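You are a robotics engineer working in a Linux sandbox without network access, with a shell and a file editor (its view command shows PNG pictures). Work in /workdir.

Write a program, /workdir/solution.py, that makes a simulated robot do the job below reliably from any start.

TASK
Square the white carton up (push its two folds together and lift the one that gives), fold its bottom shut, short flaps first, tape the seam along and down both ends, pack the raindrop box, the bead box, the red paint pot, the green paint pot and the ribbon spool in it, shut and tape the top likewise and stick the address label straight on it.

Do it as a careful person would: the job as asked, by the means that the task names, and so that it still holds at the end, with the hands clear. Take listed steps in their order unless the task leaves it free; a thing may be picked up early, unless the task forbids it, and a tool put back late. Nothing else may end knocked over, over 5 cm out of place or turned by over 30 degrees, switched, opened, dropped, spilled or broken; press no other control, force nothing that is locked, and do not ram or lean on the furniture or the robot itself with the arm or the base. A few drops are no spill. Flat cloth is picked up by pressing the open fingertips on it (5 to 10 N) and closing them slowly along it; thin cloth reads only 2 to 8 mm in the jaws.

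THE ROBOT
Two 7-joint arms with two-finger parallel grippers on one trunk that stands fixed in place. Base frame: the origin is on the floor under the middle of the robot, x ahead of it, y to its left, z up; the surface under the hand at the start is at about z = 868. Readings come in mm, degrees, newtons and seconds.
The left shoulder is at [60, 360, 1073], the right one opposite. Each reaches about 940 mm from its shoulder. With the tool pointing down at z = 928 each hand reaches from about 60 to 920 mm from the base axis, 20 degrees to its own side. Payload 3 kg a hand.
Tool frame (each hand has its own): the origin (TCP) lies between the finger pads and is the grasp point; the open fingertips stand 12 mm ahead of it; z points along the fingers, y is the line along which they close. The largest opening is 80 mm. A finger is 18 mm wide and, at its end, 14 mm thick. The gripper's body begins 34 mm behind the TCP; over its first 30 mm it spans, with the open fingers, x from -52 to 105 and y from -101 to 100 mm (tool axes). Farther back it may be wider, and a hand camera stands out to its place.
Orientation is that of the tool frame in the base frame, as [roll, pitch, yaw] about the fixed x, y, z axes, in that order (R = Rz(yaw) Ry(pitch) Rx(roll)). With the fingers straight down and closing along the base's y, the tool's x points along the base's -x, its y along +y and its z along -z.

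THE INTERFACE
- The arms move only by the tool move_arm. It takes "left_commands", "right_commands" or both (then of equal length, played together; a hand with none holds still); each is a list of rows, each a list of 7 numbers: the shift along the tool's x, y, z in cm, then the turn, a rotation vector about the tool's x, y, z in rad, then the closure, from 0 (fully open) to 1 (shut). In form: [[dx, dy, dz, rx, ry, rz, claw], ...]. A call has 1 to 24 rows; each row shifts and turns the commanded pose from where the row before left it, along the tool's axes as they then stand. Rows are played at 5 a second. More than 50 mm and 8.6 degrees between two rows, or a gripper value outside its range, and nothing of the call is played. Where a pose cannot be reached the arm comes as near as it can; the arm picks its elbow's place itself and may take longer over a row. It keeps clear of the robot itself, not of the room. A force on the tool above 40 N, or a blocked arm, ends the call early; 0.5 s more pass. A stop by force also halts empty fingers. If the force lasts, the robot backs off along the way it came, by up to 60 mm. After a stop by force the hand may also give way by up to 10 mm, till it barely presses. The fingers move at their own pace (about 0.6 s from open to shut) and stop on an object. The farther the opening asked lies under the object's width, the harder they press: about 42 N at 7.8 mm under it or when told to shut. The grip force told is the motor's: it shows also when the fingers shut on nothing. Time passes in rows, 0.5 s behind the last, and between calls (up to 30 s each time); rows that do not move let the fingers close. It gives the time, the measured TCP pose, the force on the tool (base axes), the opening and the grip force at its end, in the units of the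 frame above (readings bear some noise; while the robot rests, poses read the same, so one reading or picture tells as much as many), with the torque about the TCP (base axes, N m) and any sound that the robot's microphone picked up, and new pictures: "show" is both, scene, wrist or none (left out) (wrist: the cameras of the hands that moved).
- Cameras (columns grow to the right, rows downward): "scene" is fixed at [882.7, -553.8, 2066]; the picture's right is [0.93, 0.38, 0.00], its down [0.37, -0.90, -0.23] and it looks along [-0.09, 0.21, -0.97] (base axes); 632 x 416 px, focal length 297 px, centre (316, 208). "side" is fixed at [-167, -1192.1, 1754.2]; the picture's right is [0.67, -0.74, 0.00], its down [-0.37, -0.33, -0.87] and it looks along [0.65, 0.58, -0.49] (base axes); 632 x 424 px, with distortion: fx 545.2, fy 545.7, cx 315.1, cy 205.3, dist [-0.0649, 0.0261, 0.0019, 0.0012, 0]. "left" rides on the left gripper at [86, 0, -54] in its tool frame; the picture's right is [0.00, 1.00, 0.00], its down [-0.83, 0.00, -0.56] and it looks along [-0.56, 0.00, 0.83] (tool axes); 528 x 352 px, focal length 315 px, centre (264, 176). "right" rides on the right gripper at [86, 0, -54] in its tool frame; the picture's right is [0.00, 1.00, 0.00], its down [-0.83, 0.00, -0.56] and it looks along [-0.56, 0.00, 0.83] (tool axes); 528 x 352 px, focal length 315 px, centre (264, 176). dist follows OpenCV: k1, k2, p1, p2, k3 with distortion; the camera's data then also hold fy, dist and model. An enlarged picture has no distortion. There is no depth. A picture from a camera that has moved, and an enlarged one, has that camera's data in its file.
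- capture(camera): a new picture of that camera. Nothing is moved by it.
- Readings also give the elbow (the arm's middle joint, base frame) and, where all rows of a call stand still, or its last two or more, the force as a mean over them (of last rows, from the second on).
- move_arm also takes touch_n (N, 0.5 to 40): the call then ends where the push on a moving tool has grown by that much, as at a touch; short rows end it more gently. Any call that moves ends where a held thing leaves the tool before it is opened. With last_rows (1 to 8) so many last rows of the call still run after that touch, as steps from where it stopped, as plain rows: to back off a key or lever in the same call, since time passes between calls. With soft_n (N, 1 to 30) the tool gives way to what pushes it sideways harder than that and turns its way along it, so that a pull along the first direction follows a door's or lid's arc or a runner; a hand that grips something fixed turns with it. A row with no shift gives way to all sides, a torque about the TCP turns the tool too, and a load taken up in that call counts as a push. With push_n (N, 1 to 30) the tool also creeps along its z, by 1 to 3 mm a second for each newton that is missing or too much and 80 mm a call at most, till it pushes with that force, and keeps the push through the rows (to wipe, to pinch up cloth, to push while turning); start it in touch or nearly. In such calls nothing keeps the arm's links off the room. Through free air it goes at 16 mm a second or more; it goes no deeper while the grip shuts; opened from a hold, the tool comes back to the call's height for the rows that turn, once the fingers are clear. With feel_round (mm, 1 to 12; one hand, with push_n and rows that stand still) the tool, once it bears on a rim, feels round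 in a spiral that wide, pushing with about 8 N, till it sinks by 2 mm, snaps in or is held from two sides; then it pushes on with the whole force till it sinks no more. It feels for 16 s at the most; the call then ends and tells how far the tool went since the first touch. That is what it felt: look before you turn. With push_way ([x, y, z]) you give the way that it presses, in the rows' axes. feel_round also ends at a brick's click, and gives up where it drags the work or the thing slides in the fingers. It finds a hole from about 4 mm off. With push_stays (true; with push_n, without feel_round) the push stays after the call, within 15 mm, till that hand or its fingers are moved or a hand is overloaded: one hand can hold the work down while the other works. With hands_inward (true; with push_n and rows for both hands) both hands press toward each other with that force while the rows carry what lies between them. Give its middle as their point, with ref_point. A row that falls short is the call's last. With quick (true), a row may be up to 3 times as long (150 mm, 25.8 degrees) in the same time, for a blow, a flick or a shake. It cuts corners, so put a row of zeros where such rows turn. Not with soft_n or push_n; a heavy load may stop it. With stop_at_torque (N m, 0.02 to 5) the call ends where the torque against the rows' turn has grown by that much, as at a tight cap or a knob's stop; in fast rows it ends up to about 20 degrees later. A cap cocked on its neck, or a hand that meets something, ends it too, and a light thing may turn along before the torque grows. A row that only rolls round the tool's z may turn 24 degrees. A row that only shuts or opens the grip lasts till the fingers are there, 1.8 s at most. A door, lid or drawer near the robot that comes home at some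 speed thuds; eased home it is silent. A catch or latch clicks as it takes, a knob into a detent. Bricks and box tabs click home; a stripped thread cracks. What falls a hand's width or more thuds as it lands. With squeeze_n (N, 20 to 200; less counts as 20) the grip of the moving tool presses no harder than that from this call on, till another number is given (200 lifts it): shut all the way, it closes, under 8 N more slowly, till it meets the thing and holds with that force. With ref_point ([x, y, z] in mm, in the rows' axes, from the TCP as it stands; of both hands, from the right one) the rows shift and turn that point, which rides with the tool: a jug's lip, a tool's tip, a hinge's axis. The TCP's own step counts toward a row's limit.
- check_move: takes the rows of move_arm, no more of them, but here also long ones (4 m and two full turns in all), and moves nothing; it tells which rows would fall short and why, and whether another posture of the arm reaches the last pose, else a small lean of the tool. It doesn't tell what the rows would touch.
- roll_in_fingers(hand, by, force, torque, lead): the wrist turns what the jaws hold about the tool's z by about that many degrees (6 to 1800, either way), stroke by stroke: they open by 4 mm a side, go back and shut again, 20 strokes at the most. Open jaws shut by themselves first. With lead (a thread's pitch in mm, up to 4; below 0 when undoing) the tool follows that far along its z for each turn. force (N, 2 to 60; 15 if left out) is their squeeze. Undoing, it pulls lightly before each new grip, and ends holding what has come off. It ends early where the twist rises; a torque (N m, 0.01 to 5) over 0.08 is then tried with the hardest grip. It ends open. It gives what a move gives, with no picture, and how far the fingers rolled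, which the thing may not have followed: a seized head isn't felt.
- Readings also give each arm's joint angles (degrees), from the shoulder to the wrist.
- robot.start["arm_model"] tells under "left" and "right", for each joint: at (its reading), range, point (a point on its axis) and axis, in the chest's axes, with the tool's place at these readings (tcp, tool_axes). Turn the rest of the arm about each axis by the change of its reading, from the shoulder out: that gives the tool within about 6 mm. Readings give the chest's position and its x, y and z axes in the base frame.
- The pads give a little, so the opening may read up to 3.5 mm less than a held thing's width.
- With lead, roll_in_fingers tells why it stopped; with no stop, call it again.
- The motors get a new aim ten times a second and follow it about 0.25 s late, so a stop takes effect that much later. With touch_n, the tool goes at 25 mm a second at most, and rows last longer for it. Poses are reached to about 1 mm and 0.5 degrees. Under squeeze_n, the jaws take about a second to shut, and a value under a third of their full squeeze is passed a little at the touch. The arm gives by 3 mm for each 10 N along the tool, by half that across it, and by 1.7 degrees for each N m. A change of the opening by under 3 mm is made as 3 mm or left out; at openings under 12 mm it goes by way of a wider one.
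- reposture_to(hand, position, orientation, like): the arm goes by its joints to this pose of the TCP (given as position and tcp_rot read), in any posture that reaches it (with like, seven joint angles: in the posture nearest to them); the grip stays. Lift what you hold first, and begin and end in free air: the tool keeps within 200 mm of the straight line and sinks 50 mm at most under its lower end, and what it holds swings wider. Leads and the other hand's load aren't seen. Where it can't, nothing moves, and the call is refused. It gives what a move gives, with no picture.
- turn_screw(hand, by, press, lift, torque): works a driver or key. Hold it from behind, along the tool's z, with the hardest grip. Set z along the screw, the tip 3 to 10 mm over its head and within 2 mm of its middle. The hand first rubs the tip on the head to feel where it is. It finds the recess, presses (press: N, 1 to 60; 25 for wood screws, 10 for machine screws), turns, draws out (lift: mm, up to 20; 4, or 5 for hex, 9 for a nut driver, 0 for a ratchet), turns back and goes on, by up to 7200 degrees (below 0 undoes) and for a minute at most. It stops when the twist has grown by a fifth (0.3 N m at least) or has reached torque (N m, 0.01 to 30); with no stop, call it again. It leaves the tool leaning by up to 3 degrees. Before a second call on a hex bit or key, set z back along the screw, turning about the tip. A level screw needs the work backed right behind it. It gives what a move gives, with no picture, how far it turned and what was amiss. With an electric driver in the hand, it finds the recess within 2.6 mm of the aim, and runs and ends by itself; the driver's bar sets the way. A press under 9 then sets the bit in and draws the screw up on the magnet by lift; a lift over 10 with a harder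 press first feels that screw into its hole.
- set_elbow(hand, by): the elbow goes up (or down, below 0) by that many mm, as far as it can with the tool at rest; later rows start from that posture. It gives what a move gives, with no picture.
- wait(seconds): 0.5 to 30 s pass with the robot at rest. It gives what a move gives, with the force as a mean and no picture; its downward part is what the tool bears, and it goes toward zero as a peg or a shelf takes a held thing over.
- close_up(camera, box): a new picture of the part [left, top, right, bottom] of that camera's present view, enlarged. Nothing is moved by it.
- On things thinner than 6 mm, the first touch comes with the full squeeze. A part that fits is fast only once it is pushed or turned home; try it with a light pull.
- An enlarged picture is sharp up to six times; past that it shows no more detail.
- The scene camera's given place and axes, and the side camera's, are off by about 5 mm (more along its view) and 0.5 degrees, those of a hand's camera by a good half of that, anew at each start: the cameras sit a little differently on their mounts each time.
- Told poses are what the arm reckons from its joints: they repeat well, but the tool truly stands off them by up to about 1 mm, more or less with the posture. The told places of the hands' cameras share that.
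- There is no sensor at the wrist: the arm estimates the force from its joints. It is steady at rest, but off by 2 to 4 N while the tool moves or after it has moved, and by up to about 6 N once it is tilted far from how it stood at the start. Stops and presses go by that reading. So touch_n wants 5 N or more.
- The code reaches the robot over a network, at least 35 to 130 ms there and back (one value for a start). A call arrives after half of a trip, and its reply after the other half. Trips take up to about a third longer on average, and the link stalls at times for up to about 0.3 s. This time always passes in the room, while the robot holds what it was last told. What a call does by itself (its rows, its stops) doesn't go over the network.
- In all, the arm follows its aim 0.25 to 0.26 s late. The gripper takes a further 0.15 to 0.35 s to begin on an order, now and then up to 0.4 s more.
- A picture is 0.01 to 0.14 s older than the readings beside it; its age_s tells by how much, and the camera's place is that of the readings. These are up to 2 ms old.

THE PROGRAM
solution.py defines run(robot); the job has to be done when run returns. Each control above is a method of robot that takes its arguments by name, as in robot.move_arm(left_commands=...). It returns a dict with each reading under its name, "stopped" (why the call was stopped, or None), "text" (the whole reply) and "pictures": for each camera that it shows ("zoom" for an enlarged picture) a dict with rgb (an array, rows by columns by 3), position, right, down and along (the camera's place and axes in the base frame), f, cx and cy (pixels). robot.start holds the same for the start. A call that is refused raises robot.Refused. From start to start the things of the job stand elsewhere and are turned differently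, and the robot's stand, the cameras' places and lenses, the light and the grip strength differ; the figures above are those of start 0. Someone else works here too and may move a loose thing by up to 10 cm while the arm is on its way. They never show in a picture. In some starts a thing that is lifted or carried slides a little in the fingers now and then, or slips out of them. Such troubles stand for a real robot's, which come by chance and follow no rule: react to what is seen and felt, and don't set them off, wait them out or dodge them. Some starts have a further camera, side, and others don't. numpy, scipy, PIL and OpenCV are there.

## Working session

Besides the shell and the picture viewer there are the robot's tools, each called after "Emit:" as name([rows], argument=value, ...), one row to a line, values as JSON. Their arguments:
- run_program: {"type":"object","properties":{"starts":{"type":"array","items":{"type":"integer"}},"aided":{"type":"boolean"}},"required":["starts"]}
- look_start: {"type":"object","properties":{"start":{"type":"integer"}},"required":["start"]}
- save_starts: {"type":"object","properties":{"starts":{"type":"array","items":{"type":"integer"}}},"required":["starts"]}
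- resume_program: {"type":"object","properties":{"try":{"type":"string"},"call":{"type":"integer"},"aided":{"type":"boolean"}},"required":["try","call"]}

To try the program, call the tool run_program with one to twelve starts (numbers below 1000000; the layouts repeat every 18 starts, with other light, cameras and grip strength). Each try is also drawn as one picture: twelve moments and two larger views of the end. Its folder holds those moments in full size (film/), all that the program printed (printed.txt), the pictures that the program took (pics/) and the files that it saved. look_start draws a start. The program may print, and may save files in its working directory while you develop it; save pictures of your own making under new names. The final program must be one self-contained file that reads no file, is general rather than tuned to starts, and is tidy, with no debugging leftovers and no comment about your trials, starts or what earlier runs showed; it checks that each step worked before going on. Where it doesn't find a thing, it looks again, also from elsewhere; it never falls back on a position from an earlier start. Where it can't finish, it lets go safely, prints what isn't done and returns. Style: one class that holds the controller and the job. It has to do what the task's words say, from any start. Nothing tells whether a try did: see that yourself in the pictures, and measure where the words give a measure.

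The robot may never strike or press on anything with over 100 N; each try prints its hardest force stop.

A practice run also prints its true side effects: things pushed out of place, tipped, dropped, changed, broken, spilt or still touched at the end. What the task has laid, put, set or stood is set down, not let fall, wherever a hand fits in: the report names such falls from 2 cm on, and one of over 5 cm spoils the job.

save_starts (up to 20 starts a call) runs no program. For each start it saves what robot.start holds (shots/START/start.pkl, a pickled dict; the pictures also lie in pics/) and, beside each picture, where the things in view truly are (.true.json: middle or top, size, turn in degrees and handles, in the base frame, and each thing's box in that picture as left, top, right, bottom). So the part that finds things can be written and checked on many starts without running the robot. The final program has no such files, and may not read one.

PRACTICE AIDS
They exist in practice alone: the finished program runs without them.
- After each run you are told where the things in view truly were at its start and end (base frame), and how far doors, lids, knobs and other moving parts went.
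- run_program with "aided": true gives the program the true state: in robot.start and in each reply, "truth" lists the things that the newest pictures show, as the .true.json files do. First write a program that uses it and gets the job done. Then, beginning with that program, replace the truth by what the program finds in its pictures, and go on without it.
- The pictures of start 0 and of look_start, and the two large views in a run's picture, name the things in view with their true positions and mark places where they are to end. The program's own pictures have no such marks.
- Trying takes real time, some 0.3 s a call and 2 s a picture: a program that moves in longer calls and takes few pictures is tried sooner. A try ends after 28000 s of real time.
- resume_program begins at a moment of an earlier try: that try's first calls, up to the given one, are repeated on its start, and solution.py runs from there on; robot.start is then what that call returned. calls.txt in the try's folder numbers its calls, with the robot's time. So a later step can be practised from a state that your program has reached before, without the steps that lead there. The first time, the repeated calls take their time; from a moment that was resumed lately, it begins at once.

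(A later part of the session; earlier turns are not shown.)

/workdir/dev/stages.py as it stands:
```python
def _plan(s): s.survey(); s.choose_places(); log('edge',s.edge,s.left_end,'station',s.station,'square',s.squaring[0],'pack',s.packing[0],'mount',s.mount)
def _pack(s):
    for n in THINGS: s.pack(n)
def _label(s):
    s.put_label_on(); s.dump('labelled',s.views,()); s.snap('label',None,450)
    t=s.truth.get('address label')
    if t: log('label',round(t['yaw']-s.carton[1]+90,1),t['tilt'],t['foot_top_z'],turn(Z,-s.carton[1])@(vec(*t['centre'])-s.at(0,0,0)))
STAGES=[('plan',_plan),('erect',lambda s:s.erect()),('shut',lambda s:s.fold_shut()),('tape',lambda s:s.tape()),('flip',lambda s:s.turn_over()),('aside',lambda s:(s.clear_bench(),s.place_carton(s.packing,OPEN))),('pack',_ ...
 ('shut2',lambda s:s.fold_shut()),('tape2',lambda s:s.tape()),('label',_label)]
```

```bash
cd /workdir/dev; sed -n 340,642p job.py
```

```text
    def stand_up(self):
        """Stands the tube on its top flaps, and bends it past square once so that it stays."""
        middle, self.pinch_half = self.pinch_middle()
        goal = vec(self.edge + 120, self.station[0][1], BENCH)
        held = goal + vec(PINCH - HALF_WIDE, 0, 146 + 9)
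        self.carry(vec(middle[0], middle[1], held[2] + 110), self.flat[1], -90)
        self.carry(held + 110 * Z, 0, 0)
        self.carry(held, 0, 0)
        bends = [sincos(angle) for angle in (10, 20, 30, 40, 30, 20, 10, 0)]
        self.must(mm=15, **{hand: [(self.aim[hand][0] + SHORT_HINGE * vec((side - 1) * s, side * (c - 1), 0),)
                                   for s, c in bends] for hand, side in SIDE.items()})
        self.lower_pinched(Y)
        self.carton, self.top = (goal, 90), TOP_UPTURNED

    def erect(self):
        for _ in range(3):
            self.clear_bench()
            self.slide_flat()
            if self.attempt(self.square_up):
                self.stand_up()
                return
            self.withdraw()
        raise Stuck("could not square the carton up")

    def flap_grip(self, hand, splay=0, skew=0, lift=0, back=0):
        """Way point for jaws round that hand's long flap, bent outward by `splay`."""
        side = SIDE[hand]
        (s, c), (ahead, aside) = sincos(splay), sincos(skew)
        return self.at(side * (55 - LONG_HINGE * ahead), side * (LONG_HINGE * aside + FLAP_GRIP * s),
                       FLAP_GRIP * c + lift, turn(X, -side * splay) @ down(-90 - 90 * side), back=back)

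    def grip_flaps(self):
        """Takes both long flaps. The palms bear on their edges first, so that the carton stays."""
        splay, skew = -self.flaps[0], self.skew
        for hand in HANDS:
            above = self.flap_grip(hand, splay, skew, back=68)
            self.must(**{hand: self.swing(hand, above[0], self.carton[1] - 90 - 90 * SIDE[hand], 44) + [above]})
            self.must(mm=15, **{hand: [self.flap_grip(hand, splay, skew, back=4)]})
        if all(self.feel(hand, self.aim[hand][1][:, 2], 3, 10) for hand in HANDS):
            self.must(**{hand: [(None, None, 0)] * 5 for hand in HANDS})
        if not all(1.5 < self.width(hand) < 8 for hand in HANDS):
            raise Stuck("a long flap is not in the jaws")

    def place_carton(self, place, flaps):
        """Carries the open carton there by its long flaps, squares it, and bends them as asked."""
        for slack in (1, 1, 1, 1.5, 2, 2):
            self.find_carton()
            middle, yaw = self.carton
            if (norm(middle - place[0]) < 12 * slack and abs(yaw - place[1]) < 5 * slack and abs(self.skew) < 5
                    and self.flaps == flaps):
                return
            if not self.attempt(self.grip_flaps):
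                self.withdraw()
                continue
            if not self.attempt(lambda: self.carry_by_flaps(place, flaps)):
                self.carton = vec(*self.pinch_middle()[0][:2], BENCH), self.heading("right")
                self.move(mm=4, options={"touch_n": 8}, **{hand: [(self.aim[hand][0] - 12 * Z,)] for hand in HANDS})
            self.must(**{hand: [(None, None, 44)] * 4 for hand in HANDS})
            for hand in HANDS[::-1]:
                self.shift(**{hand: -75 * self.aim[hand][1][:, 2]})
                self.park(hand)
        raise Stuck("could not set the carton square in its place")

    def carry_by_flaps(self, place, flaps):
        (middle, yaw), splay = self.carton, -self.flaps[0]
        ways = {hand: [self.flap_grip(hand, splay, self.skew, 12)] for hand in HANDS}
        for k in np.linspace(0, 1, 10)[1:]:
            self.carton = middle + (place[0] - middle) * k ** 2, yaw + (place[1] - yaw) * k
            for hand in HANDS:
                ways[hand].append(self.flap_grip(hand, splay, self.skew * (1 - k), 12))
        self.must(mm=15, deg=4, **ways)
        if self.top == TOP_UPTURNED and self.flaps == OPEN:
            self.train_creases()
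        self.must(mm=4, **{hand: [self.flap_grip(hand, splay, lift=-1)] for hand in HANDS})
        if self.flaps != flaps:
            self.must(deg=7, **{hand: [self.flap_grip(hand, angle, lift=-1) for angle in (13, 26, 40, 28, 17)]
                                for hand in HANDS})
            self.flaps = flaps

    def train_creases(self):
        """Folds the tube nearly flat the other way, after which it springs back to square."""
        poses = [(splay, 0) for splay in (9, 18, 26)] + [(26, skew) for skew in range(16, 81, 16)]
        self.must(mm=15, deg=5, **{hand: [self.flap_grip(hand, *pose, 12) for pose in poses + poses[-2::-1] + [(0, 0)]]
                                   for hand in HANDS})

    # ----------------------------------------------------------------- folding

    def on_long_flap(self, hand, angle, x, radius=72, off=0, tilt=None):
        """Way point for shut fingers on the outside of that hand's long flap."""
        side = SIDE[hand]
        s, c = sincos(angle)
        R = turn(X, -side * (90 - (np.clip(angle, 10, 55) if tilt is None else tilt))) @ down()
        return self.at(x, side * (LONG_HINGE - radius * s + (4 + off) * c),
                       radius * c + (4 + off) * s, R, 0, back=TIP)

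    def fold_short_flaps(self):
        """Bears on each short flap's edge, so that the carton stays, and leads it in; holds both."""
        R = turn(X, 20) @ down(-90)
        self.must(right=self.swing("right", self.at(-90, -90, 145), self.carton[1] - 90, 0))
        for end in (-1, 1)[len(OPEN) - len(self.flaps):]:
            def on_edge(angle, lift):
                """The hand leans back to reach the far flap while that is upright."""
                s, c = sincos(angle)
                lean = turn(Y, min(angle - 45, 0) / 4 if end > 0 else 0)
                return self.at(end * (SHORT_HINGE + 4 - (FLAP + 2) * s), 0, FLAP * c + lift, lean @ R, 0, back=TIP)

            for first in (0, 14, 28):
                self.must(mm=25, right=[on_edge(first, 20), on_edge(first, 5)])
                free = self.force("right")[2]
                gone = self.feel("right", -Z, 5, 11, step=1)
                if gone:
                    break
            lift = 5 - (gone or 5)
            for angle in range(first + 5, 21, 5):
                self.must(right=[on_edge(angle, lift)])
                lift += float(np.clip((self.force("right")[2] - free - 6) / 4, -1, 1))
            self.press(right=[on_edge(angle, lift) for angle in (30, 45, 60, 75, 90, 103)])
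            self.must(mm=20, right=[on_edge(angle, lift) for angle, lift in ((80, 0), (60, 0), (45, 5), (45, 50))])
            self.flaps = self.flaps[:-1]
        self.flaps = AJAR
        self.must(right=[self.at(0, 0, 115, R, 80, back=TIP)] * 3 + [self.at(0, 0, 80, R, back=TIP)])
        self.must(mm=8, right=[self.at(0, 0, 40, R, back=TIP), self.at(0, 0, 10, R, 56, back=TIP),
                               self.at(0, 2, 0, turn(X, 28) @ down(-90), back=TIP)])

    def fold_long_flaps(self):
        """Folds the left long flap over the short ones while they are held, then the right."""
        def flap(hand, angles, **how):
            return [self.on_long_flap(hand, angle, -64 if hand == "left" else 20, **how) for angle in angles]

        start = flap("left", [-20], off=50)[0]
        self.must(left=[(start[0] + 130 * Z, start[1], 0), start] + flap("left", [-20], off=10))
        self.press(left=flap("left", (0, 15, 30, 45, 60)))
        if self.aim["right"][0][2] < self.at(0, 0, 60)[2]:
            R = turn(X, 28) @ down(-90)
            self.must(mm=15, right=[self.at(0, -30, 70, R), self.at(0, -50, 160, R, 0)])
        self.press(left=flap("left", (75, 90)))
        start = flap("right", [-20], off=50)[0]
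        self.must(right=[self.at(0, -200, 170, turn(X, 28) @ down()), (start[0] + 60 * Z, start[1])]
                  + flap("right", [-20], off=10))
        self.press(right=flap("right", (0, 20, 40, 60, 75, 90), radius=60))
        self.must(mm=10, left=flap("left", (75, 60)) + flap("left", [40], off=80),
                  right=flap("right", (75, 60), radius=60) + flap("right", [40], off=80))

    def even_flaps(self):
        """Presses both long flaps once, so that they rest alike and the carton stays when they are held."""
        self.shift(right=-80 * Y)
        self.hold_flaps()
        self.shift(mm=20, left=100 * Z)
        self.find_carton()

    def press(self, **ways):
        """Goes through way points one by one, as far as the other arm allows, and gives up where a flap resists."""
        (hand, way), = ways.items()
        before = self.force(hand)
        for point in way:
            self.move(mm=8, **{hand: [point]})
            if self.reply["stopped"] or norm(self.force(hand) - before) > 22:
                raise Stuck("a flap is jammed")

    def fold_shut(self):
        self.place_carton(self.station, SPLAYED)
        steps = self.fold_short_flaps, self.fold_long_flaps
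        for _ in range(3):
            if not self.attempt(*steps):
                self.withdraw()
            left, right = self.find_carton()[:2]
            if min(left, right) > 30:
                self.even_flaps()
                return
            if left > 30:
                steps = (self.fold_long_flaps,)
        raise Stuck("could not fold the flaps in")

    # ------------------------------------------------------------------ taping

    def hold_flaps(self):
        """The left hand presses both long flaps flat at the seam's near end, leaning off the other arm's way."""
        R = turn(Z, -28) @ turn(Y, -30) @ down()
        self.must(left=[(vec(640, 80, 1210),)])     # with the arm stretched first, its elbow stays outside
        self.must(left=[self.at(-80, 0, 130, R, 80, back=TIP)] * 3 + [self.at(-80, 0, 82, R, 80, back=TIP)])
        self.must(mm=8, left=[self.at(-80, 0, z, R, opening, back=TIP)
                              for z, opening in ((60, 80), (40, 62), (20, 51), (8, 49), (4, 49))])
        if not self.feel("left", -Z, 12, 18, step=1):
            raise Stuck("the flaps were not felt")

    def take_gun(self):
        for _ in range(4):
            self.find_gun()
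            self.reposture("right", *self.aim["right"], ELBOW_OUT)
            middle, yaw = self.gun
            p = middle + turn(Z, yaw) @ GUN_GRIP
            self.must(right=self.swing("right", p + 110 * Z, yaw, 52) + [(p + 60 * Z, turn(Z, yaw) @ GUN_HAND)] * 3)
            if (self.stayed(self.gun, self.gun_shape, "red", "right")
                    and self.move(mm=15, options={"touch_n": 10}, right=[(p,)])):
                self.jaws("right", 0)
                if self.holds("right", GUN_HANDLE):
                    return
                self.jaws("right", 52)
            self.shift(right=120 * Z)
        raise Stuck("could not pick up the tape gun")

    def gun_tipping(self, place):
        """Way from lying to nearly upright with the nose on the bench; level, it would sag in the jaws."""
        middle, yaw = place
        start, end = middle + turn(Z, yaw) @ GUN_GRIP, vec(self.edge + 20, self.station[0][1] - 300, 0)
        way = []
        for k in np.linspace(0, 1, 9):
            G = turn(Z, yaw + (-5 - yaw) * k) @ turn(Y, 45 * k) @ turn(X, 60 * k)
            p = start + (end - start) * k
            p[2] = BENCH + (G @ (GUN_GRIP - GUN_TOE))[2]
            way.append((p, G @ GUN_HAND))
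        return way

    def roller_at(self, x, z, slope, y=0):
        """Way point that puts the gun's roller there; at slope 90 its nose points down.

        Beside the carton the gun is turned to the right, or its handle would meet the forearm."""
        s, c = sincos(slope)
        nose, roll = vec(c, 0, -s), vec(s, 0, c)
        G = turn(Z, (self.carton[1] + 5) * y / 270) @ np.column_stack([nose, roll, np.cross(nose, roll)])
        return self.at(*(vec(x, y, z) + G @ (GUN_GRIP - GUN_ROLLER)), G @ GUN_HAND, 0)

    def roll_on_end(self, end, first, last, slope):
        """Feels for an end wall and rolls along it. The gun twists in the jaws, so pressing takes a growing lead."""
        lead = float(np.interp(self.reply["right_grip_force"], (22, 42), (15, 10))) * (1 if end > 0 else 0.7)
        self.must(mm=10, right=[self.roller_at(end * (ON_END + 9), first, slope)])
        gone = self.feel("right", turn(Z, self.carton[1]) @ X * -end, 5, 18) or 18
        self.must(mm=8, right=[self.roller_at(end * (ON_END + 9 - gone - lead), last, slope)])

    def roll_on_top(self, stops, z, free):
        """Rolls along the seam with an even force; tells the roller's last height."""
        for x in stops:
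            self.must(mm=10, right=[self.roller_at(x, z, 86)])
            z += 0.2 * float(np.clip(self.force("right")[2] - free[2] - ROLLING, -6, 6))
        return z

    def roll_tape(self):
        """Up the far end, along the seam, down the near end, and off."""
        far, near = ON_END, -ON_END
        beside = [self.roller_at(-20, -20, 45, y=-270), self.roller_at(70, 30, 65, y=-150)]
        behind = [self.roller_at(far + 10, 26, 72), self.roller_at(far + 10, 0, 78),
                  self.roller_at(far + 10, -TAPE_END, 84)]
        self.must(mm=25, deg=5, right=self.gun_tipping(self.gun))
        self.way_back = beside[::-1]
        self.must(mm=25, deg=5, right=beside + behind[:1])
        self.way_back = (beside + behind[:2])[::-1]
        self.must(mm=20, right=behind[1:] + [self.roller_at(far + 9, -TAPE_END, 90)])
        free = self.force("right")
        self.heard = ""
        self.roll_on_end(1, -TAPE_END, 0, 91)
        if "rip" not in self.heard:
            raise Stuck("the tape does not stick")
        self.heard = ""
        self.must(mm=8, right=[self.roller_at(far, 2, 90), self.roller_at(far - 3, 20, 86),
                               self.roller_at(HALF_LONG - 11, 20, 86)])
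        self.way_back = [self.roller_at(40, 45, 80)] + beside[::-1]
        gone = self.feel("right", -Z, ROLLING - 2, 16, step=1)
        if gone is None:
            raise Stuck("the tape gun did not meet the carton's top")
        z = self.roll_on_top((HALF_LONG - 16, 85, 55, 20, -20), 20 - gone, free)
        self.shift(left=15 * Z)
        self.must(left=[self.at(-90, 100, 50, turn(Y, -30) @ down(), 0),
                        self.on_long_flap("left", 90, 0, 30, off=20, tilt=45),
                        self.on_long_flap("left", 90, 0, 30, off=4, tilt=45)])
        self.feel("left", -Z, 18, 14)
        z = self.roll_on_top((-24, -55, -85, -HALF_LONG + 10), z, free)
        self.must(mm=10, right=[self.roller_at(-HALF_LONG, z + 6, 86)])
        shoulder, lean = self.joints("right")[:2]
        if abs(lean) < 8:       # the upper arm is upright: its housing can be turned off the handle's way
            self.swivel("right", shoulder + 8)
        self.must(mm=10, deg=6, right=[self.roller_at(near + 3, z + 6, 40), self.roller_at(near - 8, 8, 30),
                                       self.roller_at(near - 9, -4, 27)])
        whole = "snap" not in self.heard
        off = self.roller_at(near - 105, -TAPE_END + 15, 78)
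        self.way_back = [off, self.roller_at(-200, -20, 70, y=-150), self.roller_at(-90, -20, 45, y=-270)]
        self.roll_on_end(-1, -16, -TAPE_END, 27)
        self.must(mm=6, deg=4, right=[self.roller_at(near - 4, -TAPE_END, 30), self.roller_at(near - 5, -TAPE_END, 50)])
        self.must(mm=20, right=[off])
        if not whole:
            raise Stuck("the tape parted")

    def tape(self):
        """Tapes the seam and puts the gun back; if the gun slips out, it is picked up where it fell."""
        home = None
        for _ in range(3):
            self.find_gun()
            self.hold_flaps()
            self.take_gun()
            home, self.way_back = home or self.gun, []
            rolled = self.attempt(self.roll_tape)
            for point in self.way_back + self.gun_tipping(home)[::-1]:
                if self.holds("right", GUN_HANDLE):
                    self.move(mm=25, deg=5, right=[point])
            dropped = not self.holds("right", GUN_HANDLE)
            self.move(right=[(None, None, 52)] * 4 + [(self.aim["right"][0] + 120 * Z,)])
            self.move(left=[(self.aim["left"][0] + 80 * Z,)])
            self.flaps = ()
            self.find_carton()
            if rolled and not dropped and self.tape_shows():
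                return
            self.flaps = AJAR
            self.find_carton()
        raise Stuck("could not tape the seam")
```

```bash
cd /workdir/dev; cat job2.py
```

```text
    # ------------------------------------------------------ turning and packing

    def turn_over(self):
        """Pinches the carton by its long walls and rolls it onto its taped bottom."""
        middle, yaw = self.carton
        across = turn(Z, yaw) @ Y
        high = vec(min(middle[0], 560), middle[1], BENCH + 265)
        self.pinch_half = HALF_WIDE + 70
        for roll, tilt in ((-90, 0), (-180, -35)):
            self.carry(high, yaw, roll, tilt, mm=40)
        self.pinch_half = HALF_WIDE + 25
        held = middle + (TOP_UPTURNED + 2 - TURN_PINCH) * Z
        self.carry(held + 60 * Z, yaw, -180, -35)
        self.pinch_half = HALF_WIDE + 4
        self.carry(held, yaw, -180, -35)
        if not self.squeeze(across, 10, 16):
            raise Stuck("the carton was not felt between the hands")
        self.pinch_half = self.pinch_middle()[1] - 9 * sincos(35)[0]
        self.carry(held + 40 * Z, yaw, -180, -35, mm=12)
        for roll, tilt in ((-180, -35), (-180, 0), (-90, 0), (0, 0), (0, 40)):
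            self.carry(high, yaw, roll, tilt)
        self.carry(middle + (TURN_PINCH + 60) * Z, yaw, 0, 40)
        self.carry(middle + (TURN_PINCH + 8) * Z, yaw, 0, 40, mm=12)
        self.lower_pinched(across)
        self.top, self.flaps = TOP_UPRIGHT, OPEN
        self.shift(left=40 * across + 140 * Z, right=-40 * across + 140 * Z)

    def put_in(self, name):
        """Takes a thing to its spot in the carton, or to another if that is taken; else back to where it lay."""
        own, under = PACKED[name][:2]
        _, lay, lay_yaw, _ = self.take(name, ("left",), packing=True)
        height = max(lay[2] - BENCH, LOWEST)
        above = lay[2] - BENCH + under - height + 14

        def lowered(spot):
            """Tells how far over the floor the thing stays."""
            p = self.at(*spot[:2], FLOOR + height - self.top)
            if self.travel("left", p, self.carton[1] + spot[2]) and self.carries("left"):
                self.move(options={"touch_n": 12}, left=[(p + above * Z,)])
            if not self.carries("left"):
                self.fallen.add(name)
                self.things[name] = vec(*self.aim["left"][0][:2], BENCH), 0
                raise Stuck(f"the {name} slipped out")
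            return self.aim["left"][0][2] - p[2]

        over = {}
        for spot in (own, (1.1 * own[0], own[1] + 3, own[2]), *(other for other in SPOTS if other != own)):
            over[spot] = lowered(spot)
            if over[spot] < above + 1:
                self.set_down("left", self.aim["left"][0] - above * Z, above)
                if spot == own and name == "bead box" and self.size[name] == THINGS[name]:
                    self.push_back(height)
                return
        if lowered(min(over, key=over.get)) + FLOOR + self.size[name][2] < self.top - 6:
            self.jaws("left", min(self.width("left") + 12, 80))
        else:
            self.travel("left", lay, lay_yaw)
            self.set_down("left", lay)

    def push_back(self, height):
        """Pushes the bead box to the long wall, which makes room for the pots."""
        opening, z = self.opening["left"], FLOOR + height + 2 - self.top
        self.must(mm=8, left=[(self.at(0, 18, z),)] + [(None, None, 0)] * 4
                  + [(self.at(0, 42, z),), (self.at(0, 38, z),)] + [(None, None, opening)] * 4)

    def pack(self, name):
        for _ in range(4):
            self.attempt(lambda: self.put_in(name))
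            self.rise("left", OVER_FLAPS)
            if self.lies_inside(name):
                del self.things[name]
                return
            self.place_carton(self.packing, OPEN)
        raise Stuck(f"could not get the {name} into the carton")

    # --------------------------------------------------------------- labelling

    def clear_feeder(self):
        """Slides the shut carton out of the low way that the hand takes to the label."""
        lane = outline(*self.label, -245, 0, -30, 30), outline(*self.label, -165, 0, -60, 115)
        others = self.feeder_outline(), outline(*self.gun, -155, 160, -65, 65)

        def body(p):
            return outline(p, self.carton[1], *BODY)

        def worth(step):
            start, goal = self.carton[0], self.carton[0] + step
            return min(min(gap(body(goal), part) for part in lane) - 12,
                       min(gap(body(start + k * step), other) for k in (0.3, 0.6, 1) for other in others) - 12,
                       goal[0] - self.edge - 100, self.left_end - goal[1] - 230,
                       spare("left", goal + vec(48, LABEL_PLACE, 160)) - 8, 0) - norm(step) / 50

        for _ in range(3):
            middle, yaw = self.carton
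            if min(gap(body(middle), part) for part in lane) > 0:
                return
            step = max((vec(x, y, 0) for x in range(-100, 61, 10) for y in range(-150, 401, 10)), key=worth)
            top = middle + (self.top + 2) * Z
            self.drag("left", top, yaw, top + step, yaw, 80)
            self.carton = middle + step, yaw
            self.find_carton()

    def peel_label(self):
        """Pinches the label's overhanging end and draws it off the feeder."""
        for _ in range(3):
            self.find_label()
            middle, yaw = self.label
            M = turn(Z, yaw)

            def at(x, z, opening=None, slope=38):
                return middle + M @ vec(x - 60, 0, z), M @ frame(turn(Y, slope) @ X, Y), opening

            self.travel("left", at(-90, 170)[0], yaw - 90, 40)
            self.must(left=[at(-80, 120, slope=60), at(-50, 40), (None,)])
            self.true_up("left")
            self.must(mm=6, left=[at(-20, 2), at(4, 4), at(8, 19, 30), at(11, 24, 14)] + [(None, None, 0)] * 5)
            self.must(mm=8, left=[at(16, 42), at(26, 70), at(30, 100), at(10, 140)])
            self.must(left=[at(-70, 170)] * 3)
            if share([self.view("left")], "paper", self.label_shape((middle[0], middle[1], yaw))) < 0.3:
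                return
            self.must(left=[at(-90, 170, 40, slope=60)])
        raise Stuck("could not peel the label off")

    def stick_label(self):
        """Lays the label lengthwise on the left flap, far end first, and presses it down all over."""
        s, c = sincos(45)

        def crease_at(x, z):
            """The stiff piece in the jaws ends there."""
            return self.at(x - 41 * c, LABEL_PLACE, z + 2 + 41 * s, frame(turn(Y, 45) @ X, Y))

        self.must(left=[crease_at(20, 110)])
        self.must(mm=6, left=[crease_at(20, 76)] + [crease_at(58 - 80 * sincos(a)[1], 80 * sincos(a)[0])
                                                   for a in (55, 40, 30, 20, 10, 4)])
        if self.feel("left", -Z, 5, 24) is None:
            raise Stuck("the label did not meet the carton")
        self.jaws("left", 12)
        self.shift(mm=5, left=turn(Z, self.carton[1]) @ vec(-40, 0, 14))
        self.must(left=[self.at(-50, LABEL_PLACE, 70, down(-90)), self.at(48, LABEL_PLACE, 50, down(), 54)])
        for opening in (54, 0):
            self.must(left=[self.at(48, LABEL_PLACE, 12, down(), opening, back=TIP)] * 4)
            self.must(mm=5, left=[self.at(48, LABEL_PLACE, 5, down(), back=TIP)])
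            gone = self.feel("left", -Z, 12, 18)
            if gone is None:
                raise Stuck("the label was not felt")
            for x in (48, 24, 0, -24, -48):
                self.move(mm=10, left=[self.at(x, LABEL_PLACE, 5 - gone + z, down(), back=TIP)
                                       for z in (14, 8, 6, 4, 2, 0, 0, 0, 14)])
        self.rise("left", self.at(0, 0, 120)[2])

    def put_label_on(self):
        self.clear_feeder()
        self.peel_label()
        self.stick_label()
        self.find_carton()
        if not self.label_shows():
            raise Stuck("the label is not seen on the carton")

    # ----------------------------------------------------------------- the job

    def work(self):
        steps = [("square the carton up", self.survey, self.choose_places, self.erect),
                 ("fold its bottom shut", self.fold_shut),
                 ("tape its bottom", self.tape),
                 ("turn it over", self.turn_over, self.clear_bench, lambda: self.place_carton(self.packing, OPEN)),
                 *((f"pack the {name}", lambda name=name: self.pack(name)) for name in THINGS),
                 ("fold its top shut", self.fold_shut),
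                 ("tape its top", self.tape),
                 ("stick the label on", self.put_label_on)]
        while steps and self.attempt(*steps[0][1:]):
            del steps[0]
        if steps:
            self.attempt(self.withdraw)
            print("Not done:", "; ".join(step[0] for step in steps))
        else:
            print("The carton is packed, taped and labelled.")
```

```bash
cd /workdir/dev; cat see.py; cp head.py job.py job2.py see.py aid.py stages.py bak/
```

```text
    # ------------------------------------------------------------------ seeing

    def view(self, hand):
        """A picture from that hand's camera; its colours are logarithms, balanced on the bench's wood."""
        shot = self.robot.capture(camera=hand)["pictures"][hand]
        rgb = cv2.GaussianBlur(shot["rgb"].astype(np.float32), (0, 0), 0.8) + 4
        hsv = cv2.cvtColor(rgb / 255, cv2.COLOR_RGB2HSV)
        wood = (abs(hsv[..., 0] - 37) < 12) & (abs(hsv[..., 1] - 0.48) < 0.17)
        if wood.mean() > 0.12:
            self.wood[hand] = np.median(rgb[wood & (hsv[..., 2] >= np.median(hsv[wood, 2]))], axis=0)
        logs = np.log(rgb / self.wood[hand] * vec(1.26, 1, 0.66)).astype(np.float32)
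        tool, free = self.pose(hand)[1], np.ones(wood.shape, np.float32)
        free[FINGER_ROW:] = 0
        return SimpleNamespace(
            hand=hand, tool=tool, eye=vec(*shot["position"]) + tool @ self.mount[hand],
            axes=np.array([shot["right"], shot["down"], shot["along"]]), focus=shot["f"],
            centre=vec(shot["cx"], shot["cy"]) - 0.5, free=free,
            red=logs[..., 0] - logs[..., 1], blue=logs[..., 2] - logs[..., 1],
            light=np.log(rgb.max(axis=2) / self.wood[hand][0]).astype(np.float32))

    def mount_offset(self, hand, views):
        """How far the camera sits from where it is taken to be, by the open fingers' black pads."""
        view = views[-1]
        dark = np.max([each.light for each in views], axis=0) < -1
        dark[:FINGER_ROW - 10] = False
        labels, count = ndimage.label(ndimage.binary_opening(dark, np.ones((5, 5))))
        pads = sorted((np.argwhere(labels == k + 1) for k in range(count)), key=len)[-2:]
        if len(pads) < 2:
            return np.zeros(3)
        first, second = sorted(pads, key=lambda pad: pad[0, 1])
        a, b = first[:, 1].max() + 0.5, second[:, 1].min() - 0.5
        pixel = vec((a + b) / 2, (first[0, 0] + second[0, 0]) / 2 - 0.5)
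        seen = vec(*(pixel - view.centre), view.focus) * 2 * PAD_CORNER[1] / max(b - a, 1)
        offset = PAD_CORNER * vec(1, 0, 1) - view.tool.T @ view.axes.T @ seen - CAMERA
        return offset - self.mount[hand] if norm(offset) < 25 else np.zeros(3)

    def peak(self, views, colours, height, size, region):
        """The place in the region (x0, x1, y0, y1) where a patch of that size has most of the colours."""
        xs, ys = np.arange(region[0], region[1], 3.0), np.arange(region[2], region[3], 3.0)
        grid = np.stack(np.meshgrid(xs, ys, [BENCH + height], indexing="ij"), axis=-1)[:, :, 0]
        seen = sum(sample(view, view.free, grid) for view in views)
        plan = 1
        for rank, colour in enumerate(colours):
            amount = sum(sample(view, shade(view, colour), grid) for view in views) / np.maximum(seen, 1)
            amount = cv2.GaussianBlur(amount, (0, 0), size / 9, borderType=cv2.BORDER_CONSTANT)
            plan = plan * (np.minimum(amount, 0.25) + 0.05 if rank else amount)
        return grid[np.unravel_index(plan.argmax(), plan.shape)][:2]

    def see_edge(self, views):
        """x of the bench's front edge; its face reaches 30 mm down."""
        xs = np.arange(300.0, 700, 2)
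        grid = np.stack(np.meshgrid(xs, np.arange(-600.0, 300, 6), [BENCH - 30], indexing="ij"), axis=-1)[:, :, 0]
        seen = sum(sample(view, view.free, grid) for view in views).sum(axis=1)
        top = sum(sample(view, np.maximum(shade(view, "wood"), shade(view, "paper")), grid) for view in views)
        return float(xs[np.cumsum((top.sum(axis=1) - 0.6 * seen)[::-1])[::-1].argmax()])

    def see_left_end(self, views):
        ys = np.arange(0.0, 560, 3)
        grid = np.stack(np.meshgrid(np.arange(180.0, 430, 6) + self.edge, ys, [BENCH]), axis=-1)[:, :, 0]
        brown = sum(sample(view, shade(view, "brown") - 0.45 * view.free, grid) for view in views)
        return float(ys[np.cumsum(brown.sum(axis=1)[::-1])[::-1].argmax()])

    def flat_shape(self, p):
        return [block(p, p[2], FLAT, BENCH + 3, BENCH + 10)]

    def gun_shape(self, p):
        """Its red hub and handle."""
        return [drum(p[:2] + (turn(Z, p[2]) @ GUN_ROLL)[:2], 36, BENCH + 53, BENCH + 54),
                block(p, p[2], (-152, -23, -25, -5), BENCH + 16, BENCH + 43)]

    def label_shape(self, p):
        return [block(p, p[2], LABEL, BENCH + LABEL_HEIGHT, BENCH + LABEL_HEIGHT)]

    def carton_shape(self, p):
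        """After x, y, yaw and skew come the angles of the flaps that stand up: long ones first."""
        M = turn(Z, p[2]) @ np.column_stack([X, turn(Z, p[3]) @ Y, Z])
        solids = [block(0 * Z, 0, BODY, -self.top, 0)]
        for out, angle in zip((Y, -Y, X, -X), p[4:]):
            s, c = sincos(angle)
            reach, half = (LONG_HINGE, 114) if out[1] else (SHORT_HINGE, 98)
            solids.append(np.array([out * (reach - s * up + c * thick) + Z * (c * up + s * thick - 4 * abs(out[0]))
                                    + vec(-out[1], out[0], 0) * along
                                    for up in (0, FLAP) for thick in (-1.8, 1.8) for along in (-half, half)]))
        return [solid @ M.T + (p[0], p[1], BENCH + self.top) for solid in solids]

    def see_flat(self, views):
        x, y = self.peak(views, ["white"], 10, 300, (self.edge, self.edge + 340, -800, 200))
        p = fit(views, {"white": 2}, self.flat_shape,
                [(x, y + dy, yaw) for dy in (40, 100, 160) for yaw in (-15, 0, 15)], (25, 25, 6))
        return (vec(p[0], p[1], BENCH), p[2]) if share(views, "white", self.flat_shape(p)) > 0.85 else None

    def see_gun(self, views):
        def by_hub(p):
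            return vec(*(p[:2] - (turn(Z, p[2]) @ GUN_ROLL)[:2]), p[2])

        x, y = self.peak(views, ["red"], 53, 70, (self.edge, self.edge + 400, -950, -300))
        p = by_hub(fit(views, {"red": 2}, lambda p: self.gun_shape(by_hub(p)),
                       [(x, y, yaw) for yaw in range(-90, 91, 4)], (8, 8, 3)))
        return (vec(p[0], p[1], BENCH + 29), p[2]) if share(views, "red", self.gun_shape(p)) > 0.7 else None

    def see_label(self, views):
        """The white sheet on the dark feeder."""
        x, y = self.peak(views, ["dark"], 45, 150, (self.edge + 150, self.edge + 500, -300, 350))
        z = BENCH + LABEL_HEIGHT
        rough = fit(views, {"dark": 2, "white": 1}, lambda p: [block(p, p[2], FEEDER, BENCH, z)],
                    [(x + dx, y + dy, yaw) for dx in range(-60, 61, 20) for dy in (-30, 0, 30) for yaw in (-30, 0, 30)],
                    (15, 15, 10))
        p = fit(views, {"paper": 2}, self.label_shape,
                [(rough[0], rough[1], wrap(rough[2] + by, 90)) for by in range(-30, 31, 10)], (10, 10, 6))
        found = share(views, "paper", self.label_shape(p)) > 0.65 and norm(rough[:2] - p[:2]) < 45
        return (vec(p[0], p[1], z), p[2]) if found else None

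    def thing_shape(self, name, size, p):
        """An upright pot shows its colour on the lid alone."""
        width, length, height, is_round = size
        if is_round:
            lid = "pot" in name and name not in self.fallen
            return [drum(p, width / 2, BENCH + (height - 10 if lid else 0), BENCH + height)]
        if THINGS[name][3]:
            lying = drum(0 * Z, width / 2, -length / 2, length / 2) @ (turn(Z, p[2]) @ turn(Y, 90)).T
            return [lying + (p[0], p[1], BENCH + height / 2)]
        return [block(p, p[2], (-length / 2, length / 2, -width / 2, width / 2), BENCH, BENCH + height)]

    def see_thing(self, name, views, region):
        """By its colour, with little weight on its white parts; notes on which side a fallen one lies."""
        width, length, height, is_round = THINGS[name]
        sizes, colours = [THINGS[name]], {COLOURS[name]: 2, "white": 1.1}
        if name in self.fallen:
            colours["white"] = 1.6
            sizes += [(width, height, width, False)] if is_round else [
                (height, length, width, False), (height, width, length, False)]
        x, y = self.peak(views, [COLOURS[name], "white"], height - 8, length, region)
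        fits = []
        for size in sizes:
            shape, count = functools.partial(self.thing_shape, name, size), 2 if size[3] else 3
            guesses = [(x + dx, y + dy, yaw)[:count] for dx in (-10, 0, 10) for dy in (-10, 0, 10)
                       for yaw in ([0] if size[3] else range(-90, 90, 20))]
            p = fit(views, colours, shape, guesses, (5, 5, 10)[:count])
            if not size[3]:
                corners = outline(p, p[2], *around((0, 0), (size[1] - size[0]) / 2))
                p = fit(views, colours, shape, [p, *((*corner, p[2] + 90) for corner in corners)], (5, 5, 10))
            likely = 1.15 if size == THINGS[name] else 1
            fits.append((likely * cover(views, scores(views, colours), shape(p))[0], size, (*p, 0)))
        _, size, p = max(fits)
        if share(views, COLOURS[name], self.thing_shape(name, size, p)) < (0.15 if name in self.fallen else 0.25):
            return None
        self.size[name] = size
        return vec(p[0], p[1], BENCH), p[2]

    def see_carton(self, views):
        """Near where it was: its place, its skew and the angles of its flaps."""
        (x, y, _), yaw = self.carton
        guesses = [(x + dx, y + dy, yaw + by, 0) for dx in (-80, -40, 0, 40, 80) for dy in (-80, -40, 0, 40, 80)
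                   for by in (-15, 0, 15)]
        p = fit(views, {"white": 2}, lambda p: self.carton_shape([*p, *self.flaps]), guesses, (15, 15, 6, 6))
        p = vec(*p, *self.flaps)
        if self.flaps == AJAR:
            p = fit(views, {"white": 2}, self.carton_shape, [(*p[:4], *pair) for pair in itertools.product((-15, 47, 88), repeat=2)], (4, 4, 2, 2, 6, 6))
        self.views = views
        found = share(views, "white", self.carton_shape(p)) > 0.7
        return ((vec(p[0], p[1], BENCH), p[2]), p[3], p[4:]) if found else None

    def stayed(self, place, shape, colour, *hands):
        """Whether a thing still lies under the hands that are about to take it."""
        views, before = [self.view(hand) for hand in hands], vec(*place[0][:2], place[1])
        p = fit(views, {colour: 2}, shape, [before], (8, 8, 3))
        return share(views, colour, shape(p)) > 0.6 and (abs(p - before) < (16, 12, 5)).all()

    def patch(self, xs, ys, zs):
        """A block in the carton's frame."""
        return [np.array([self.at(*corner) for corner in itertools.product(xs, ys, zs)])]

    def tape_shows(self):
        """All along the seam, and on the near end, which the right hand's camera faces."""
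        pieces = [self.patch((x, x + 50), (-10, 10), (2,)) for x in (-100, -50, 0, 50)]
        return (all(share(self.views, "tape", piece) > 0.7 for piece in pieces)
                and share(self.views[1:], "tape", self.patch((-HALF_LONG,), (-10, 10), (-40, -20))) > 0.5)

    def label_shows(self):
        """Its print makes the flap's light uneven."""
        grid = np.array([[self.at(x, LABEL_PLACE + y, 2) for x in range(-50, 51, 2)] for y in range(-20, 40, 2)])
        return all(sample(view, view.light, grid).std() > 0.04 for view in self.views)

    def lies_inside(self, name):
        """Looks down into the open carton for a thing's colour, from where the hand is and then from all sides."""
        inside = self.patch((-110, 110), (-95, 95), (-self.top, -40))
        for yaw in (None, 90, -90):
            if yaw:
                self.travel("left", self.carton[0], self.carton[1] + yaw, 80)
            self.move(left=[(None,)] * 2)
            view = self.view("left")
            if cover([view], [shade(view, COLOURS[name])], inside)[0] > 150:
                return True
        return False

    # ----------------------------------------------------------------- looking

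    def look(self, target, pitch, distance, **azimuths):
        """Views of a point by the named hands, looking along their azimuths, `pitch` off the vertical."""
        ways = {}
        for hand, way in azimuths.items():
            M, (s, c) = turn(Z, way), sincos(pitch)
            R = M @ turn(Y, CAMERA_PITCH - pitch - 8) @ down()
            p = (target[hand] if isinstance(target, dict) else target) - distance * M @ vec(s, 0, -c) - R @ CAMERA
            ways[hand] = self.swing(hand, p, way, 80)[:-1] + [(p, R, 80)] * 3
        self.move(**ways)
        return [self.view(hand) for hand in azimuths]

    def search(self, what, see, target, pitch, distance, **azimuths):
        """Looks at where a thing was, then from farther off and from other sides."""
        both = HANDS if len(azimuths) > 1 else ()
        for farther, aside in ((0, 0), (120, 0), (120, 20), (120, -20)):
            self.park(*both)
            views = self.look(target, pitch, distance + farther,
                              **{hand: way + aside for hand, way in azimuths.items()})
            self.park(*both)
            found = see(views)
            if found:
                return found
        raise Stuck(f"could not find the {what}")

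    def survey(self):
        """Finds the bench's edge and everything on it, and where the cameras sit on the hands."""
        self.park(*HANDS)
        views = []
        for aside in (0, 170, -170):
            for x, y, pitch, distance, way in ((500, 0, 24, 480, 0), (700, 0, 44, 590, 0), (560, 130, 24, 500, 20)):
                targets = {"left": vec(x, 60 + y + aside, BENCH), "right": vec(x, -480 + y + aside, BENCH)}
                views += self.look(targets, pitch, distance, left=way, right=way)
            for hand in HANDS:
                own = [view for view in views if view.hand == hand]
                offset = self.mount_offset(hand, own)
                self.mount[hand] = self.mount[hand] + offset
                for view in own:
                    view.eye += view.tool @ offset
            self.edge = self.see_edge(views)
            self.left_end = self.see_left_end(views)
            self.flat, self.gun, self.label = self.see_flat(views), self.see_gun(views), self.see_label(views)
            region = (self.edge, self.edge + 450, -330, self.left_end)
            self.things = {name: self.see_thing(name, views, region) for name in THINGS}
            places = {"carton": self.flat, "tape gun": self.gun, "label": self.label, **self.things}
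            missing = [name for name, place in places.items() if place is None]
            if not missing:
                return
        raise Stuck("could not find the " + ", the ".join(missing))

    def find_flat(self):
        middle = self.flat[0] + turn(Z, self.flat[1]) @ vec(0, -100, 0)
        self.flat = self.search("flat carton", self.see_flat, middle, 34, 480, left=-50, right=45)

    def find_carton(self):
        """Tells the angles of its flaps."""
        for _ in range(3):
            before = self.carton[0]
            self.carton, self.skew, angles = self.search(
                "carton", self.see_carton, before + 60 * Z, 42, 500, left=-50, right=50)
            if norm(self.carton[0] - before) < 40:
                break
        return angles

    def find_gun(self):
        for _ in range(3):
            before, yaw = self.gun
            self.gun = self.search("tape gun", self.see_gun, before - turn(Z, yaw) @ X * 30, 22, 310, right=yaw)
            if norm(self.gun[0] - before) < 25:
                return

    def find_label(self):
        self.label = self.search("label", self.see_label, self.label[0], 42, 340, left=azimuth("left", self.label[0]))

    def find_thing(self, name, hand):
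        """Looks where it was, then along the bench."""
        self.park(*(other for other in HANDS if other != hand))
        self.rise(hand, BENCH + 125 if self.carton is None else OVER_FLAPS)
        for middle in [self.things[name][0]] + [vec(self.edge + 180, y, BENCH) for y in (200, -100)]:
            with contextlib.suppress(Stuck):
                self.things[name] = self.search(name, lambda views: self.see_thing(name, views, around(middle, 220)),
                                                middle, 30, 420, **{hand: azimuth(hand, middle)})
                return
        raise Stuck(f"could not find the {name}")
```

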